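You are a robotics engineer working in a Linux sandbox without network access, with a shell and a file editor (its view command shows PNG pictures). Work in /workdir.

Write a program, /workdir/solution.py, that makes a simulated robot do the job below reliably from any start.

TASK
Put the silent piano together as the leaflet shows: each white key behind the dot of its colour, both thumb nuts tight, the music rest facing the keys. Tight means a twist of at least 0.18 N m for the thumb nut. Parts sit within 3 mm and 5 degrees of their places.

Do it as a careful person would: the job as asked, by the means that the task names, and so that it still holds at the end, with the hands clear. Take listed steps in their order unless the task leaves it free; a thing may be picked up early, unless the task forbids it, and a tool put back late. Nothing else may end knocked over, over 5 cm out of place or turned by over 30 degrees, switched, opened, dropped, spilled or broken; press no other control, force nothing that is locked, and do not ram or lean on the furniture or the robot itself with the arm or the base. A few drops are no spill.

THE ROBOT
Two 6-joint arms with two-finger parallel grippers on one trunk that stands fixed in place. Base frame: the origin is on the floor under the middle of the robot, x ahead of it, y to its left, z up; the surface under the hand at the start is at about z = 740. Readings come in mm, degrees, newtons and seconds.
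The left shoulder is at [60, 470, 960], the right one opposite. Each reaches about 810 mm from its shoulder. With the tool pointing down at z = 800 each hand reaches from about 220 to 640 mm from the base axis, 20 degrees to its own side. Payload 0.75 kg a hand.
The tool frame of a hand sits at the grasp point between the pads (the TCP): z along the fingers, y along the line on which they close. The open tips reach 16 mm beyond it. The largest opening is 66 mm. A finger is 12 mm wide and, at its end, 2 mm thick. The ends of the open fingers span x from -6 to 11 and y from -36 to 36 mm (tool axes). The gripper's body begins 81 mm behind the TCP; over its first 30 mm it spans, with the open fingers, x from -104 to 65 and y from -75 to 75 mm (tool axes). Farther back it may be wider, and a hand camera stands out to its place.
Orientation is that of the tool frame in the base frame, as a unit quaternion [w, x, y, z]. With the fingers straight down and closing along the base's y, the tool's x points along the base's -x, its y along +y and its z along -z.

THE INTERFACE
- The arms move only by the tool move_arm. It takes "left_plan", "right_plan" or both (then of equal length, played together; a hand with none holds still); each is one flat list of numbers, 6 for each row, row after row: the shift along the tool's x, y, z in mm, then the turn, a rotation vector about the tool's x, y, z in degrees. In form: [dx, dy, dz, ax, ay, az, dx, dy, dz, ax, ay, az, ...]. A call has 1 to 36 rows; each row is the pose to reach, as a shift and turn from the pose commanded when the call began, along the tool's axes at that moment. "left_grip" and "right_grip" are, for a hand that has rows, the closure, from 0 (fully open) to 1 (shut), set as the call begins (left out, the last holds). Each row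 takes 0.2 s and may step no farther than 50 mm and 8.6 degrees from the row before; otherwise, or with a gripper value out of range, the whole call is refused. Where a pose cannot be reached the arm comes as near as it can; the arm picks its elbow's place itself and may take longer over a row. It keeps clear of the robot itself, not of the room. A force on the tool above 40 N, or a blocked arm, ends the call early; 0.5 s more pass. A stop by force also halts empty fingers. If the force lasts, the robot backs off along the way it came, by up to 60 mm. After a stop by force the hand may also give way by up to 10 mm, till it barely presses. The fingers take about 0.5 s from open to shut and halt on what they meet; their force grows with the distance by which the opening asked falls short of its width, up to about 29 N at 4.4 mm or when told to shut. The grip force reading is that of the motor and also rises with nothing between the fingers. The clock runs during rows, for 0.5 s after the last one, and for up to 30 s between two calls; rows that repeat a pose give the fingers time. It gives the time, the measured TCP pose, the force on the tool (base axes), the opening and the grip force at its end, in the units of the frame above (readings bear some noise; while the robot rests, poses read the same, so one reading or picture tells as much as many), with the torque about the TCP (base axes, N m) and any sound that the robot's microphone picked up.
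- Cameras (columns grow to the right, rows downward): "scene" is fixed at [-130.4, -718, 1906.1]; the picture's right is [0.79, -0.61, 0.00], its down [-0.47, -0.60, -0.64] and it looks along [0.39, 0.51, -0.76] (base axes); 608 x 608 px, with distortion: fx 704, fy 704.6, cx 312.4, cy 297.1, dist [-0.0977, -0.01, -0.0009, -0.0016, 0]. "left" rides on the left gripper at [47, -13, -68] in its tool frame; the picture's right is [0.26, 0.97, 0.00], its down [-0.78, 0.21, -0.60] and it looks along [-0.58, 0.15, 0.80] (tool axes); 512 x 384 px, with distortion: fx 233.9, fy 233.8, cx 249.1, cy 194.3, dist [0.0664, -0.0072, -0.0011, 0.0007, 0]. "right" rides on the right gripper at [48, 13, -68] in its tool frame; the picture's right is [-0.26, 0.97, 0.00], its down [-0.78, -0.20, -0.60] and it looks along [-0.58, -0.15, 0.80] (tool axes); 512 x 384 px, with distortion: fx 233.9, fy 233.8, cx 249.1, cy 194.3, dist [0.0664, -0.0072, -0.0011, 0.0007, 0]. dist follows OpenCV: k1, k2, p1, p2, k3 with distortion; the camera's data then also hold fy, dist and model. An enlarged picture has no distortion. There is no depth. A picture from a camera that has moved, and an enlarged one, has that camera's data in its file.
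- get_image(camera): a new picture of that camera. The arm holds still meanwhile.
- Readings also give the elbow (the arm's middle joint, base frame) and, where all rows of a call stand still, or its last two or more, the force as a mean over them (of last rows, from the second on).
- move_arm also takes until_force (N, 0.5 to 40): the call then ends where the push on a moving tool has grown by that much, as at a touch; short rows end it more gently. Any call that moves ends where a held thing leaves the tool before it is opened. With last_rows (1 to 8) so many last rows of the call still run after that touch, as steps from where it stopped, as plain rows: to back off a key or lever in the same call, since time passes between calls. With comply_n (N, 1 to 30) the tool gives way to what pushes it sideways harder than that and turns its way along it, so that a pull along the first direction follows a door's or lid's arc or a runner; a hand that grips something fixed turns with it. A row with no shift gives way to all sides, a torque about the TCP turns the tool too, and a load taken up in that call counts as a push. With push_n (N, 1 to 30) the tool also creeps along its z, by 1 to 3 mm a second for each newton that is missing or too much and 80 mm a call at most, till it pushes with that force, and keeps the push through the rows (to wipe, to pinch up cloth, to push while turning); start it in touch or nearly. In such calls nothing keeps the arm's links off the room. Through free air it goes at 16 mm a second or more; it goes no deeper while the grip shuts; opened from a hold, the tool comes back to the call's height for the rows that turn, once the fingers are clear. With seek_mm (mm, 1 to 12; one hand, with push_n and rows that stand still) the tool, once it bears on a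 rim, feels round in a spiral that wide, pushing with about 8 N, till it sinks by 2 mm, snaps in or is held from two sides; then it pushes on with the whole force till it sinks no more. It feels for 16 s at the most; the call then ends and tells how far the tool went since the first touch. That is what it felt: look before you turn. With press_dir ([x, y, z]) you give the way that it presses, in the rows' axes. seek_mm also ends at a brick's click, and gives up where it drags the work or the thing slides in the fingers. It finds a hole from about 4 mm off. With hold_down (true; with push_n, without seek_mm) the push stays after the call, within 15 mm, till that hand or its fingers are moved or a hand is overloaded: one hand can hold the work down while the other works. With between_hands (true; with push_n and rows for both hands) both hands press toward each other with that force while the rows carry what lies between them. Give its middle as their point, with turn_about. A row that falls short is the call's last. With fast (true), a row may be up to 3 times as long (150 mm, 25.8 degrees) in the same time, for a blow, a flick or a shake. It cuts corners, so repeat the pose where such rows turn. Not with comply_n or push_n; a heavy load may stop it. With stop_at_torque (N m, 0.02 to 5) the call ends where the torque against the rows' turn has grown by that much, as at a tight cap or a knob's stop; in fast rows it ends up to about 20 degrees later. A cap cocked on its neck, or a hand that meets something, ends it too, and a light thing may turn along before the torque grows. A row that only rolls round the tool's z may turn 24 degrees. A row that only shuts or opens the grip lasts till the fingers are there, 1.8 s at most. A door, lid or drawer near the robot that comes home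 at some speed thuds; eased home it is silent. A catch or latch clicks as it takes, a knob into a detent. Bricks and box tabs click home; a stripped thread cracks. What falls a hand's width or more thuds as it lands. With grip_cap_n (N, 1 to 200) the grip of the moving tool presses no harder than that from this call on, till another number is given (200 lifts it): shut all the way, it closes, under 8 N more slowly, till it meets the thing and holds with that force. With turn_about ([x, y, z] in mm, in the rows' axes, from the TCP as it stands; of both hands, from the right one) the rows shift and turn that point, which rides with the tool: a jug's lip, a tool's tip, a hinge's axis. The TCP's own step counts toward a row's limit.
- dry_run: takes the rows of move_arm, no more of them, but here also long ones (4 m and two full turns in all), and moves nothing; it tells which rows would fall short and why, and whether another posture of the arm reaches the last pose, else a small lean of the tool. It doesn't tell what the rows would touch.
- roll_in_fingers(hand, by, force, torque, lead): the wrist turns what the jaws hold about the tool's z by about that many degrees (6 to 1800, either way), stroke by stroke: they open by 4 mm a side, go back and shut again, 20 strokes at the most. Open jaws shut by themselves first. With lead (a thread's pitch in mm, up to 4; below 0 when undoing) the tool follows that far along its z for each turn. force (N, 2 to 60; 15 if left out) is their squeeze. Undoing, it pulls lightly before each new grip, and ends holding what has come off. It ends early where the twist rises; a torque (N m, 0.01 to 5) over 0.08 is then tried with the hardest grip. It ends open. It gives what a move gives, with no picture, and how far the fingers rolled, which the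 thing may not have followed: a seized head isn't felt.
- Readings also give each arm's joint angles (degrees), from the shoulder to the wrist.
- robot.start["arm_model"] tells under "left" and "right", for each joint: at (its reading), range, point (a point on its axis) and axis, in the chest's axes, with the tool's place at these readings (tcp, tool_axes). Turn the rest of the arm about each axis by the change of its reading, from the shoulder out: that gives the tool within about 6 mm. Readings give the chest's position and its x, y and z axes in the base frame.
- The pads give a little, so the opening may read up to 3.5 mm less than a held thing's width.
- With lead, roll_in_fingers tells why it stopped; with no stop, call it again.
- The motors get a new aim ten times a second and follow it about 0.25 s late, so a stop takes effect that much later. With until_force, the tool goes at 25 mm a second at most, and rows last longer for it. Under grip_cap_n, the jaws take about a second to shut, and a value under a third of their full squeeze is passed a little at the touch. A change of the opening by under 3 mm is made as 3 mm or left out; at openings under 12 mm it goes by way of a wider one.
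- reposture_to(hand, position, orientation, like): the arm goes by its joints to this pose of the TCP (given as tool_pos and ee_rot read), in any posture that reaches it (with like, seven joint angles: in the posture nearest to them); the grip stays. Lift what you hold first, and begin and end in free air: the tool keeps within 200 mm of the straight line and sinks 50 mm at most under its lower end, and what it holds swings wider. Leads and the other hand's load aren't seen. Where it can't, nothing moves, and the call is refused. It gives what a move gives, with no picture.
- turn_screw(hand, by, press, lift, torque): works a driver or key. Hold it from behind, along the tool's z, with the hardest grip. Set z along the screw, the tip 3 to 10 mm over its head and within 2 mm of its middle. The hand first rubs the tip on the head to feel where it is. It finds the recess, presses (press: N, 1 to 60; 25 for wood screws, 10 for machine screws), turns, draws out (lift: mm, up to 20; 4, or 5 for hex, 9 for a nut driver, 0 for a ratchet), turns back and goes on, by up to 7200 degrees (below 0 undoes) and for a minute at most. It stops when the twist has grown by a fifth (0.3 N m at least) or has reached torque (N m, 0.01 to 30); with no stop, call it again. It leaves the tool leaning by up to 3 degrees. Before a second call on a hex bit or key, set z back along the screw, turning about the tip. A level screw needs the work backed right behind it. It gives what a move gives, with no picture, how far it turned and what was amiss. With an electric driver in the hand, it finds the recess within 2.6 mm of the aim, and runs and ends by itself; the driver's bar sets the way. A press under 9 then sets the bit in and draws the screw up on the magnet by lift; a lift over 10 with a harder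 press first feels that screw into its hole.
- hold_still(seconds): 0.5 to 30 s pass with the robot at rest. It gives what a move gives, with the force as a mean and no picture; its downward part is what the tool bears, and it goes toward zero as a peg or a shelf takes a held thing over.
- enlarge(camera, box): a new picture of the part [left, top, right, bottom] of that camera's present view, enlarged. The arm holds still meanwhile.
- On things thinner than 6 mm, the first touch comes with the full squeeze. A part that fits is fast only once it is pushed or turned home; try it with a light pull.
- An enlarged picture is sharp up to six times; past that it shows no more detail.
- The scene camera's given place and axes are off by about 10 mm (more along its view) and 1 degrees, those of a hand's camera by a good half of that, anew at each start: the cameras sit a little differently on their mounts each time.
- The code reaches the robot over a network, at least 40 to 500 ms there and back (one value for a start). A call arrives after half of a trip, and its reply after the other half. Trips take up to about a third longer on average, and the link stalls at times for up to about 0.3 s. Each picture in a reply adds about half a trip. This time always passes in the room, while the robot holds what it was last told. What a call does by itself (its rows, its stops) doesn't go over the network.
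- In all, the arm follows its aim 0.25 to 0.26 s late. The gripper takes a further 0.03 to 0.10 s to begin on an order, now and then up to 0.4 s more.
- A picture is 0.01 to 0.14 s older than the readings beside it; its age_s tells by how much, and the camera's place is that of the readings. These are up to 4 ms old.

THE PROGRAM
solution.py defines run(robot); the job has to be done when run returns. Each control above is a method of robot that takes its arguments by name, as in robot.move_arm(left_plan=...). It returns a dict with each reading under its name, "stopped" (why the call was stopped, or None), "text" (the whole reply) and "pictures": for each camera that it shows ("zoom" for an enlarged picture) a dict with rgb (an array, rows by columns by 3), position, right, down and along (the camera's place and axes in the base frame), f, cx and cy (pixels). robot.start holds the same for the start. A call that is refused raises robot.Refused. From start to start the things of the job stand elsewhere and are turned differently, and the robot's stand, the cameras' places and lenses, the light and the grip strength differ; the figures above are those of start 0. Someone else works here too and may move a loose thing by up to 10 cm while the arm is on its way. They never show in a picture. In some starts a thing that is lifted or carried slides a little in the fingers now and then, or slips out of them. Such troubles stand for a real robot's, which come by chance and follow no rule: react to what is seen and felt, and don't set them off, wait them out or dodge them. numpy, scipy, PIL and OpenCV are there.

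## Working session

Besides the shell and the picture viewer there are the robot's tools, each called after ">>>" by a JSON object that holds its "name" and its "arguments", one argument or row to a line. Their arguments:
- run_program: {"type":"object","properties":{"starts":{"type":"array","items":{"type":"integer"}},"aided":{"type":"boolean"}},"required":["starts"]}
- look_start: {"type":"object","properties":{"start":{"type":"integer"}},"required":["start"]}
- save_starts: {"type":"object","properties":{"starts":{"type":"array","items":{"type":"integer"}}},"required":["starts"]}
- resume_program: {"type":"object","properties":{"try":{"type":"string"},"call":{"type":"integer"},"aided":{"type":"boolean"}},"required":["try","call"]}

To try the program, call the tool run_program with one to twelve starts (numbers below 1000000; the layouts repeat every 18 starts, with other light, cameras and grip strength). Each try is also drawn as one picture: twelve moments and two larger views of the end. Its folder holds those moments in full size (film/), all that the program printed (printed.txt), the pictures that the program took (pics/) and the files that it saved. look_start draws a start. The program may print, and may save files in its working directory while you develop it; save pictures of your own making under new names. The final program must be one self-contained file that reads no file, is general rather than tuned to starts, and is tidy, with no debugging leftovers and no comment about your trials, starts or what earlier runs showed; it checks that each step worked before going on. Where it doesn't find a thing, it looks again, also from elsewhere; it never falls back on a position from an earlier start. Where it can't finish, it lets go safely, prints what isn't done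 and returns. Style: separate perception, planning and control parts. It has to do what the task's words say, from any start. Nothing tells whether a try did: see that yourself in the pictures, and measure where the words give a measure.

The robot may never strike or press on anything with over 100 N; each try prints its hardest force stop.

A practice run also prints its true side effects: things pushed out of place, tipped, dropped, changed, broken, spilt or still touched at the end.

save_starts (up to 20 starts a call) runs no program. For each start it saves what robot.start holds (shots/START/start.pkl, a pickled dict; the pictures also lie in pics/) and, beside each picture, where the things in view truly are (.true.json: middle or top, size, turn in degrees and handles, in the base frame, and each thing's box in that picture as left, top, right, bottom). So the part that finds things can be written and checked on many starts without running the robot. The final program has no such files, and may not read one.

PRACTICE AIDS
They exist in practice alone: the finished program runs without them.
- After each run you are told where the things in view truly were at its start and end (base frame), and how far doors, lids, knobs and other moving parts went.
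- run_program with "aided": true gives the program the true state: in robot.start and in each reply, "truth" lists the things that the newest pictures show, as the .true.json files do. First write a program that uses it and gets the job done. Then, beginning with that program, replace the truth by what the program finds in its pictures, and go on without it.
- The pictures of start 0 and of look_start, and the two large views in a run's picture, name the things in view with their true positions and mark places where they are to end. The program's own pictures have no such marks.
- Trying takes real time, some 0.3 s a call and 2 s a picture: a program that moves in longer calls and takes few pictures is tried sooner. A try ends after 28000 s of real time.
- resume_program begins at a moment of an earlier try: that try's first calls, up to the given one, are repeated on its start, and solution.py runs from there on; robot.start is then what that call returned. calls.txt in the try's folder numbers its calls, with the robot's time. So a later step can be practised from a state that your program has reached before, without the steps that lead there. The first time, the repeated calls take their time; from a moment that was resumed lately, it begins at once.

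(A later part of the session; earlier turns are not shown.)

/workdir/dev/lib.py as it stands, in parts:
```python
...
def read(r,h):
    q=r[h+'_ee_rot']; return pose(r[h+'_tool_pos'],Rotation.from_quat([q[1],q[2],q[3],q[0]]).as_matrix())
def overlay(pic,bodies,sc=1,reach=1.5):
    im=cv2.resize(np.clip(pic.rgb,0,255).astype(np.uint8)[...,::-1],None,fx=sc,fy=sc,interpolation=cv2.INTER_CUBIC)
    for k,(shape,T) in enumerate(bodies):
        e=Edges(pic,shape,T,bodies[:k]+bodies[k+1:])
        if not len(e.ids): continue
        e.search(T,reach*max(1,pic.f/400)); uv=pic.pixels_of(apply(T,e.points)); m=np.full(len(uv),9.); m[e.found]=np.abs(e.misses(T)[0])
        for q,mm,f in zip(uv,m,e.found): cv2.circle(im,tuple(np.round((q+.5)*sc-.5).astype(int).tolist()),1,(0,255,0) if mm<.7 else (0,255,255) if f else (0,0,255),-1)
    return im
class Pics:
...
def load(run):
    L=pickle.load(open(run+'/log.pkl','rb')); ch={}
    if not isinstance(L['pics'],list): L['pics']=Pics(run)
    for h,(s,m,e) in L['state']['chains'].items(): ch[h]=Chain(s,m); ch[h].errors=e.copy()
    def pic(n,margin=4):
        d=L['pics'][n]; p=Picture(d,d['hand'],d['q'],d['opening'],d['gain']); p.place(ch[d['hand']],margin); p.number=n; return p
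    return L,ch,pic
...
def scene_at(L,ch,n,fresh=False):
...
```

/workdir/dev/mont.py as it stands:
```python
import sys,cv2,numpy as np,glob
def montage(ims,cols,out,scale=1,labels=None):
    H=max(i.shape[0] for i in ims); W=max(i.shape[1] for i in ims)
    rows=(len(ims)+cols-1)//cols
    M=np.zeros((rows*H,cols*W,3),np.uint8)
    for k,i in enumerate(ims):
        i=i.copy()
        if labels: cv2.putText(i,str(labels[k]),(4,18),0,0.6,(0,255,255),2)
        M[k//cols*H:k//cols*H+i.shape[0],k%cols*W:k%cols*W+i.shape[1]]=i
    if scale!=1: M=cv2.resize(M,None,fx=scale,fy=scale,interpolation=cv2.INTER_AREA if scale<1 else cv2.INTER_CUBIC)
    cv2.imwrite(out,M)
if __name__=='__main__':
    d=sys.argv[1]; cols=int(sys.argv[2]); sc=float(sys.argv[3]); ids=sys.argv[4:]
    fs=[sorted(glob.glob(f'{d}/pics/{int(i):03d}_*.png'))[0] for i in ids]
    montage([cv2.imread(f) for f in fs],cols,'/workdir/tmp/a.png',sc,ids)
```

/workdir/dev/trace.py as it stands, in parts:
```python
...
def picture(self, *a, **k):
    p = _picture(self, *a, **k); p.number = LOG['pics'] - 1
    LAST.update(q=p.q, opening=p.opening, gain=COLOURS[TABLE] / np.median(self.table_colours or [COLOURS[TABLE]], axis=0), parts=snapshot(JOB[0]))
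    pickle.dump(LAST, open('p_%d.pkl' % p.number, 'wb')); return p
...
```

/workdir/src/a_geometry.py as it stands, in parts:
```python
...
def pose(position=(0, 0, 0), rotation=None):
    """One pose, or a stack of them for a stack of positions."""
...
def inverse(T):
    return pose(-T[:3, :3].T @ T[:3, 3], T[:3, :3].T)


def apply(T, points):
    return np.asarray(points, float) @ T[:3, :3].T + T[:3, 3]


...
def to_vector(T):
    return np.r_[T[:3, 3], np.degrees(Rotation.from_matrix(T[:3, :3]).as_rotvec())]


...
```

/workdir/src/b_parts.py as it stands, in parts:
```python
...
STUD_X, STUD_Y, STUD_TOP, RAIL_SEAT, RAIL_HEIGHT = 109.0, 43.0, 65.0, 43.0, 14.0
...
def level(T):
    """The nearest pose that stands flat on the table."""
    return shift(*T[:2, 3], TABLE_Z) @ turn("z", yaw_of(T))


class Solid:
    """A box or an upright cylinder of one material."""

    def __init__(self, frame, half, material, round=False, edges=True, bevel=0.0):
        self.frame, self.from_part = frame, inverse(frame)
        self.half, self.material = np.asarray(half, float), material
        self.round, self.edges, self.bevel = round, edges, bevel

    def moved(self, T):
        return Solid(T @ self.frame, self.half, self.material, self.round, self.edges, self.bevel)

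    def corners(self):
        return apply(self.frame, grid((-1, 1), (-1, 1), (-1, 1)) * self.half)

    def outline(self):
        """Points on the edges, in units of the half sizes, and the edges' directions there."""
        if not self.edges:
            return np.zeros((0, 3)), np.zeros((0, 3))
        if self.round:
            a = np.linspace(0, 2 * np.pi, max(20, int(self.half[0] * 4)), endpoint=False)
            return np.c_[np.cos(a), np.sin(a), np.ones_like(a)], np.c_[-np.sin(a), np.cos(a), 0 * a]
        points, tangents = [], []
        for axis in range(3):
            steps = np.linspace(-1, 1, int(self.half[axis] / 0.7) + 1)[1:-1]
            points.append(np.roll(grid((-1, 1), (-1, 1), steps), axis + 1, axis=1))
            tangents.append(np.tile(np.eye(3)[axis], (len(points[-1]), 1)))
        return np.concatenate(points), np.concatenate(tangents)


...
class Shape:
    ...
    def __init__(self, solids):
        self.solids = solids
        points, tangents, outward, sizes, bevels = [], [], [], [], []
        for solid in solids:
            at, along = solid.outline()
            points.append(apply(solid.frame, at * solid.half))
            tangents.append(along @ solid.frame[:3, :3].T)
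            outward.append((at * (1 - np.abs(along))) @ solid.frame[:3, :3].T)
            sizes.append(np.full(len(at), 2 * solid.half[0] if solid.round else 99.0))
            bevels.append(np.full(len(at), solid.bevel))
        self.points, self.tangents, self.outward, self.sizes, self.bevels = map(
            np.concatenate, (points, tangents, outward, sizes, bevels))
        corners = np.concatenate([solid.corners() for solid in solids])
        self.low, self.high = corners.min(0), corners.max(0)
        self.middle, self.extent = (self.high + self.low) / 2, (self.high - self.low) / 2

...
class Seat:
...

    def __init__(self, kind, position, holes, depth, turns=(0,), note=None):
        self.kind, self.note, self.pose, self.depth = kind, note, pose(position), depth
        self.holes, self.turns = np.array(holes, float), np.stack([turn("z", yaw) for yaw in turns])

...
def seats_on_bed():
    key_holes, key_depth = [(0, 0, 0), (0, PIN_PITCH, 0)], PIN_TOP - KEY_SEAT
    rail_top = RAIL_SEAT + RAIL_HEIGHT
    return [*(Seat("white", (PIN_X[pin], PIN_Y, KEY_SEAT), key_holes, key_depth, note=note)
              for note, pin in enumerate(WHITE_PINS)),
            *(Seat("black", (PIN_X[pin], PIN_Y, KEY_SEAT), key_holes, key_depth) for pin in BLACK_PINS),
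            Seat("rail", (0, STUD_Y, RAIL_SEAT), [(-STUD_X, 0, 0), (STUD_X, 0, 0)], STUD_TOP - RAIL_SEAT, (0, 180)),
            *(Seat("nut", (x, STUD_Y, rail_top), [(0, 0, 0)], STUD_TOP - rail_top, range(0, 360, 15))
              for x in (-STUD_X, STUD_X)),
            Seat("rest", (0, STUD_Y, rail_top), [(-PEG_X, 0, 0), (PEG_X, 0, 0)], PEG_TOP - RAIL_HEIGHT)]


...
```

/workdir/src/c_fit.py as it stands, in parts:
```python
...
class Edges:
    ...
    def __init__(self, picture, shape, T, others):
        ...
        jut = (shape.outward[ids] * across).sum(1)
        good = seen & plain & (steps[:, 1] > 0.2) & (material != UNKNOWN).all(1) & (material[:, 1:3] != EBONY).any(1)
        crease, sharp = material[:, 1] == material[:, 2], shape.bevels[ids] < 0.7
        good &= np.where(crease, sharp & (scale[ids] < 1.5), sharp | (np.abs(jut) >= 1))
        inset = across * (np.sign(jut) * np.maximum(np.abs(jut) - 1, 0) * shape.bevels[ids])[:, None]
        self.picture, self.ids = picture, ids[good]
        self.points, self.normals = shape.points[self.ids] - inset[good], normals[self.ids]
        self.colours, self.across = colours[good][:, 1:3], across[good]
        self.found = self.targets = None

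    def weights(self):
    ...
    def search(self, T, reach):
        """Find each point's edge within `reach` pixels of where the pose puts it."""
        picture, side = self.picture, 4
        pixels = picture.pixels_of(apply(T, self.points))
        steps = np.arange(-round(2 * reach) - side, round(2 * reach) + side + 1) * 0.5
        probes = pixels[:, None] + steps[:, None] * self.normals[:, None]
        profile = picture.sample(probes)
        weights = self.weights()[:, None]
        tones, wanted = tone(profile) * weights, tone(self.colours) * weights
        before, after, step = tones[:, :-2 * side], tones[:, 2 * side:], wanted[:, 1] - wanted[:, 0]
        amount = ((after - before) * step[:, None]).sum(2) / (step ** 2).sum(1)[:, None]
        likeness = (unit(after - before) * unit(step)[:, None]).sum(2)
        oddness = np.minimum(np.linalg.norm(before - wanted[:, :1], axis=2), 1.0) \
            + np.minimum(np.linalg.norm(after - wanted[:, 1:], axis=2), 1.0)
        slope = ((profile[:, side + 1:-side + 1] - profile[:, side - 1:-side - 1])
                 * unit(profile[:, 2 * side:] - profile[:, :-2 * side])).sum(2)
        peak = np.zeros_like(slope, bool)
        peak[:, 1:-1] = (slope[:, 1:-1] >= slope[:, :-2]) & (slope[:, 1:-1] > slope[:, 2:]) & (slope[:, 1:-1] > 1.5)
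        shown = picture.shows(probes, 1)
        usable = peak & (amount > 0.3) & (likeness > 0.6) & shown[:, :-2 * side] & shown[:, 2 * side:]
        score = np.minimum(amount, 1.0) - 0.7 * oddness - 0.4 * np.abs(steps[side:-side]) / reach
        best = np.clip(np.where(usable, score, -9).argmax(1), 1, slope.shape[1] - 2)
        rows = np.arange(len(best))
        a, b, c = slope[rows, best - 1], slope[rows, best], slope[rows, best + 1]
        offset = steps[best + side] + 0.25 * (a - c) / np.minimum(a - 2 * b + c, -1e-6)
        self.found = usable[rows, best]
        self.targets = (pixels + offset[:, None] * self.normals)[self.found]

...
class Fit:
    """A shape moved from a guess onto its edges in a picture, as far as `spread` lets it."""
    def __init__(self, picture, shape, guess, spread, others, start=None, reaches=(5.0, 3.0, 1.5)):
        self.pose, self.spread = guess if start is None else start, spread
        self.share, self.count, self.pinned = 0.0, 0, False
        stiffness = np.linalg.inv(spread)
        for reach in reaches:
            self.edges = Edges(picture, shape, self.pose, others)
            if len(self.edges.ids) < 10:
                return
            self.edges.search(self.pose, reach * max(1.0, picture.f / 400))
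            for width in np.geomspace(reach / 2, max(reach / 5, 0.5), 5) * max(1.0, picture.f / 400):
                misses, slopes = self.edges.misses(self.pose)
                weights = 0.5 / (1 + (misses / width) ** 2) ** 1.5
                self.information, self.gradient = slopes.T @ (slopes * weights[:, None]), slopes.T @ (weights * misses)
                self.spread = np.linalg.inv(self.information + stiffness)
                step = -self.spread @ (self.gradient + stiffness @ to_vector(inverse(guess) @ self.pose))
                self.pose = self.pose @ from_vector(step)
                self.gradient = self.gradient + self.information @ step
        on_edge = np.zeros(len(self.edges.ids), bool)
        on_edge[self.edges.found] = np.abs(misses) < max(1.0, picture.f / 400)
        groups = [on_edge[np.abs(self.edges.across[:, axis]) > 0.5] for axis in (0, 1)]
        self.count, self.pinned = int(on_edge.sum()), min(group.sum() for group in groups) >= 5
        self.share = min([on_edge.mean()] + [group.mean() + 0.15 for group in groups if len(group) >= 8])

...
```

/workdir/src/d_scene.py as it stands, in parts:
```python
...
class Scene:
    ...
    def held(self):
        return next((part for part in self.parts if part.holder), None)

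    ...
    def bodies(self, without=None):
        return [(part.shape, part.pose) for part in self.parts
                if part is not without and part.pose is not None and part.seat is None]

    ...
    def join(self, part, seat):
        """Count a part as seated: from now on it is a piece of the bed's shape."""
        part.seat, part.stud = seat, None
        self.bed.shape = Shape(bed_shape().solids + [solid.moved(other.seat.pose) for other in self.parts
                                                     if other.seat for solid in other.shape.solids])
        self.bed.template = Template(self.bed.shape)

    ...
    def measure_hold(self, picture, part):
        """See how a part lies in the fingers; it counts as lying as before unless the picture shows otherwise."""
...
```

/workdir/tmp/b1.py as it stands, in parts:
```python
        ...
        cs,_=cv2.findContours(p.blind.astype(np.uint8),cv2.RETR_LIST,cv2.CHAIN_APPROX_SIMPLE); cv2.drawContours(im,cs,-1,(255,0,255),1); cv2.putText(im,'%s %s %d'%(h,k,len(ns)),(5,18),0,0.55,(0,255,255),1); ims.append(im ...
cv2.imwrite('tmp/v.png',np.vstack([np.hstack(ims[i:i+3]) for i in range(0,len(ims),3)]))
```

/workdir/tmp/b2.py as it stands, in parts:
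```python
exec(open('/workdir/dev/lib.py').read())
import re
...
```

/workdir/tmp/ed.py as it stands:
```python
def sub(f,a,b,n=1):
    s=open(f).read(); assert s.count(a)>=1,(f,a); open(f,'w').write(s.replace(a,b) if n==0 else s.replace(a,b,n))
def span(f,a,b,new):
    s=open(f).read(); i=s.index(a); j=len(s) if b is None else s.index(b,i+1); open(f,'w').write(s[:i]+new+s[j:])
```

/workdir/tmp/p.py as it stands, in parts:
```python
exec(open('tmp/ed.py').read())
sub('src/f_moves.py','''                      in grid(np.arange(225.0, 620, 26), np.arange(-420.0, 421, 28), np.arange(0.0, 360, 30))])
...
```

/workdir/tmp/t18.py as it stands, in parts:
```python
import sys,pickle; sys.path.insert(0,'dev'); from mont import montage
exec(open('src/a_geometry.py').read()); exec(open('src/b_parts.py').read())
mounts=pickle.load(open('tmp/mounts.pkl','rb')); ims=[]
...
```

```bash
cd /workdir && cat > tmp/e.py <<'E'
exec(open('tmp/ed.py').read())
f='src/b_parts.py'
span(f,'class Solid:','    def corners(self)','''class Solid:
    """A box or an upright cylinder of one material. `play` is how far (mm) it may lie from where it is thought to."""

    def __init__(self, frame, half, material, round=False, edges=True, bevel=0.0, play=0.0):
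        self.frame, self.from_part = frame, inverse(frame)
        self.half, self.material = np.asarray(half, float), material
        self.round, self.edges, self.bevel, self.play = round, edges, bevel, play

    def moved(self, T, play):
        return Solid(T @ self.frame, self.half, self.material, self.round, self.edges, self.bevel, play)

''')
span(f,'        points, tangents, outward, sizes, bevels = [], [], [], [], []','        corners = np.concatenate([solid.corners()','''        points, tangents, outward, traits = [], [], [], []
        for solid in solids:
            at, along = solid.outline()
            points.append(apply(solid.frame, at * solid.half))
            tangents.append(along @ solid.frame[:3, :3].T)
            outward.append((at * (1 - np.abs(along))) @ solid.frame[:3, :3].T)
            size = 2 * solid.half[0] if solid.round else 99.0
            traits.append(np.tile((size, solid.bevel, max(solid.play, 0.35 * solid.bevel)), (len(at), 1)))
        self.points, self.tangents, self.outward = map(np.concatenate, (points, tangents, outward))
        self.sizes, self.bevels, self.plays = np.concatenate(traits).T
''')
sub(f,'''    def __init__(self, kind, position, holes, depth, turns=(0,), note=None):
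        self.kind, self.note, self.pose, self.depth = kind, note, pose(position), depth
''','''    def __init__(self, kind, position, holes, depth, turns=(0,), note=None, play=0.5):
        self.kind, self.note, self.pose, self.depth, self.play = kind, note, pose(position), depth, play
''')
sub(f,"STUD_TOP - RAIL_SEAT, (0, 180)),","STUD_TOP - RAIL_SEAT, (0, 180), play=1.2),")
sub(f,"PEG_TOP - RAIL_HEIGHT)]","PEG_TOP - RAIL_HEIGHT, play=1.5)]")
sub('src/d_scene.py',"solid.moved(other.seat.pose) for other in self.parts\n                                                     if other.seat for solid in other.shape.solids])","solid.moved(other.seat.pose, other.seat.play) for other in self.parts\n                                                     if other.seat for solid in other.shape.solids])")
f='src/c_fit.py'
sub(f,"        self.found = self.targets = None\n","        self.slack = np.maximum(shape.plays[self.ids] * scale[self.ids], max(1.0, picture.f / 400))\n        self.found = self.targets = None\n")
sub(f,'''        """Find each point's edge within `reach` pixels of where the pose puts it."""''','''        """Find each point's edge within `reach` times its slack of where the pose puts it."""''')
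sub(f,"""        steps = np.arange(-round(2 * reach) - side, round(2 * reach) + side + 1) * 0.5
""","""        reach = np.maximum(reach, 1.5 * self.slack)[:, None]
        steps = np.arange(-round(2 * reach.max()) - side, round(2 * reach.max()) + side + 1) * 0.5
""")
sub(f,"""        score = np.minimum(amount""","""        usable &= np.abs(steps[side:-side]) < reach
        score = np.minimum(amount""")
sub(f,'''within `reach` times its slack of where''','''within `reach` pixels, or a little more than its slack, of where''')
sub(f,"""            self.edges.search(self.pose, reach * max(1.0, picture.f / 400))
            for width in np.geomspace(reach / 2, max(reach / 5, 0.5), 5) * max(1.0, picture.f / 400):
                misses, slopes = self.edges.misses(self.pose)
                weights = 0.5 / (1 + (misses / width) ** 2) ** 1.5
""","""            self.edges.search(self.pose, reach)
            slack = self.edges.slack[self.edges.found]
            for width in np.geomspace(reach / 2, max(reach / 5, 0.5), 5):
                misses, slopes = self.edges.misses(self.pose)
                weights = 0.5 / slack ** 2 / (1 + (misses / np.maximum(width, slack / 2)) ** 2) ** 1.5
""")
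sub(f,"np.abs(misses) < max(1.0, picture.f / 400)","np.abs(misses) < slack")
sub(f,"self.slack = np.maximum(shape.plays[self.ids] * scale[self.ids], max(1.0, picture.f / 400))","self.slack = np.clip(shape.plays[self.ids] * scale[self.ids], 1.0, 5.0)")
sub('dev/lib.py',"m[e.found]=np.abs(e.misses(T)[0])","m[e.found]=np.abs(e.misses(T)[0])/e.slack[e.found]")
E
python3 tmp/e.py; time python3 tmp/b2.py tmp/b2b.npy
```

```text
180
true
[[ 140.     44.      0.17    0.06    0.06   -1.  ]
 [ 168.16  118.48    0.39    0.08    0.09   -1.  ]
 [ 210.    156.      0.59    0.1     0.14   -0.88]
 [ 336.5   288.5     0.87    0.19    0.37    0.11]
 [ 584.2   518.9     0.95    0.33    1.07    0.59]
 [ 760.66  622.2     0.97    0.57    2.07    0.71]
 [1038.    996.      0.99    0.9     6.51    1.  ]]
12mm
[[140.     0.     0.     0.15   2.47  -1.  ]
 [175.32   2.58   0.01   0.18   4.81  -1.  ]
 [205.     7.9    0.03   0.3    9.37  -1.  ]
 [373.    52.     0.15   0.78  11.93  -0.16]
 [559.   196.5    0.41   1.73  13.39   0.41]
 [665.12 355.36   0.58   2.    14.81   0.67]
 [931.   427.     0.81   2.    15.74   0.88]]
40mm
[[ 101.      0.      0.      0.26   36.02   -1.  ]
 [ 114.74    1.58    0.      0.3    36.55   -1.  ]
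 [ 192.6     4.      0.02    0.49   38.23   -1.  ]
 [ 376.5    25.      0.07    1.07   39.94   -0.6 ]
 [ 607.9   104.1     0.18    2.     41.97    0.  ]
 [ 800.4   176.04    0.28    2.     43.27    0.12]
 [1001.    272.      0.58    2.     43.72    0.66]]
[[ 11.    98.     8.   398.    68.     0.17   0.9    6.51  -0.13]
 [  5.    95.    10.   252.    44.     0.17   0.57   0.81  -1.  ]
 [  7.   181.    15.   315.   169.     0.37   0.67   0.25  -0.29]
 [  7.   188.    15.   321.   171.     0.37   0.66   0.34  -0.32]
 [  9.   180.    14.   264.   146.     0.41   0.24   0.35   0.62]
 [  9.   187.    14.   269.   151.     0.42   0.23   0.26   0.58]
 [ 11.   143.    14.   263.   115.     0.42   0.3    1.03   0.66]
 [  9.   165.    14.   277.   160.     0.44   0.2    0.07   0.72]
 [ 11.   153.    14.   257.   114.     0.44   0.31   0.17   0.57]
 [ 11.   148.    14.   262.   121.     0.46   0.31   0.76   0.65]
 [  2.   310.    13.   400.   229.     0.47   0.57   2.03   0.51]
 [  9.   173.    14.   289.   167.     0.48   0.19   1.29   0.61]
 [  7.   193.    15.   344.   207.     0.48   0.55   0.99  -0.23]
 [  7.   198.    15.   345.   204.     0.5    0.54   1.4   -0.31]]
real	2m45.793s
user	2m43.974s
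sys	0m1.684s
```

```bash
cd /workdir && cat > tmp/v10.py <<'E'
exec(open('/workdir/dev/lib.py').read())
ims=[]
for a in sys.argv[1:]:
    run,n=a.split(':'); n=int(n); L,ch,pic=load('runs/'+run); sc=scene_at(L,ch,n); p=pic(n); P=sc.held()
    if P: sc.measure_hold(p,P)
    f=Fit(p,sc.bed.shape,level(sc.bed.pose),sc.AT_REST,sc.bodies(sc.bed),None,(8.,4.,2.,1.5)); print(a,len(f.edges.ids),f.count,round(f.share,2),to_vector(inverse(sc.bed.pose)@f.pose)); sc.bed.pose=f.pose
    p.rgb=255*(np.clip(p.rgb,0,255)/255)**0.7; im=overlay(p,sc.bodies(),1.5)[:430]; cv2.putText(im,a,(5,18),0,0.55,(0,255,255),1); ims.append(im)
while len(ims)%2: ims.append(ims[0]*0)
cv2.imwrite('tmp/v.png',np.vstack([np.hstack(ims[i:i+2]) for i in range(0,len(ims),2)])); print('ok')
E
python3 tmp/v10.py 014_start11:98 014_start5:95 014_start7:181 014_start9:180 014_start11:143 014_start2:310; grep -n -B8 -A3 "bed pic 98 " runs/014_start11/notes.txt | cut -c1-170
```

```text
014_start11:98 398 68 0.17 [ 2.25  6.11 -2.52  0.04  0.09  1.  ]
014_start5:95 255 44 0.17 [-0.72 -0.34 -0.24 -0.12 -0.08  0.06]
014_start7:181 315 169 0.37 [-0.16 -0.19 -0.01 -0.01 -0.01  0.09]
014_start9:180 265 146 0.41 [ 0.33 -0.12 -0.56 -0.1   0.04 -0.04]
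014_start11:143 263 115 0.42 [ 1.    0.26  0.57  0.06  0.04 -0.07]
014_start2:310 400 229 0.47 [-0.37  1.99  1.11  0.22  0.05 -0.24]
ok
264-[294 628]   bed pic 95 [-0.49 -0.51  0.14  0.01 -0.24 -0.2 ] n304 s0.94 d0.22
265-[294 628]   offsets [ 2.52 -3.49 30.22  1.79 -3.5  31.16]
266-[295 631]   ease [-0.02  0.77 -1.34  0.19 -0.17 -0.04] dq [ 0.06  0.07  0.16 -0.08 -0.45  0.2 ] [ 1  1  1 -1 -1  1]
267-[296 631]   hold pic 96 [ 0.03  0.   -0.1   0.05  0.02 -0.02] n140 s0.80 d0.12 n141 s0.81 d0.27 n139 s0.80 d0.27 n140 s0.80 d0.28 n125 s0.67 d0.27 n129 s0.70 d0.27 n1
268-[296 631]   bed pic 96 [0.   0.03 0.38 0.06 0.01 0.  ] n264 s0.90 d0.21
269-[296 631]   offsets [-0.77  0.07 20.07 -0.7   0.07 20.27]
270-[298 634]   hold pic 97 [ 0.09 -0.09  0.22 -0.85  0.03  0.11] n143 s0.95 d0.12
271-[299 636]   grip 19.4 -> 19.4
272:[301 652]   confirm key bed pic 98 [ 3.81 -1.86 -7.76 -0.47 -0.48 -0.11] - - n349 s0.83 d0.19
273:[301 652]   bed pic 98 [ 3.81 -1.86 -7.76 -0.47 -0.48 -0.11] 
274-[301 652]   above_seat pic 98 -0.9944514413065235 [ 0.13  0.01 -0.99  0.13  0.01 -1.33] n39 s0.97 d0.29 n40 s0.98 d0.29 -
275-[301 652] SEATED black key
276-[301 652] FETCH black key right 0,38/12 yaw90 cost 0.2 at [ 415.5  -346.86] 
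```

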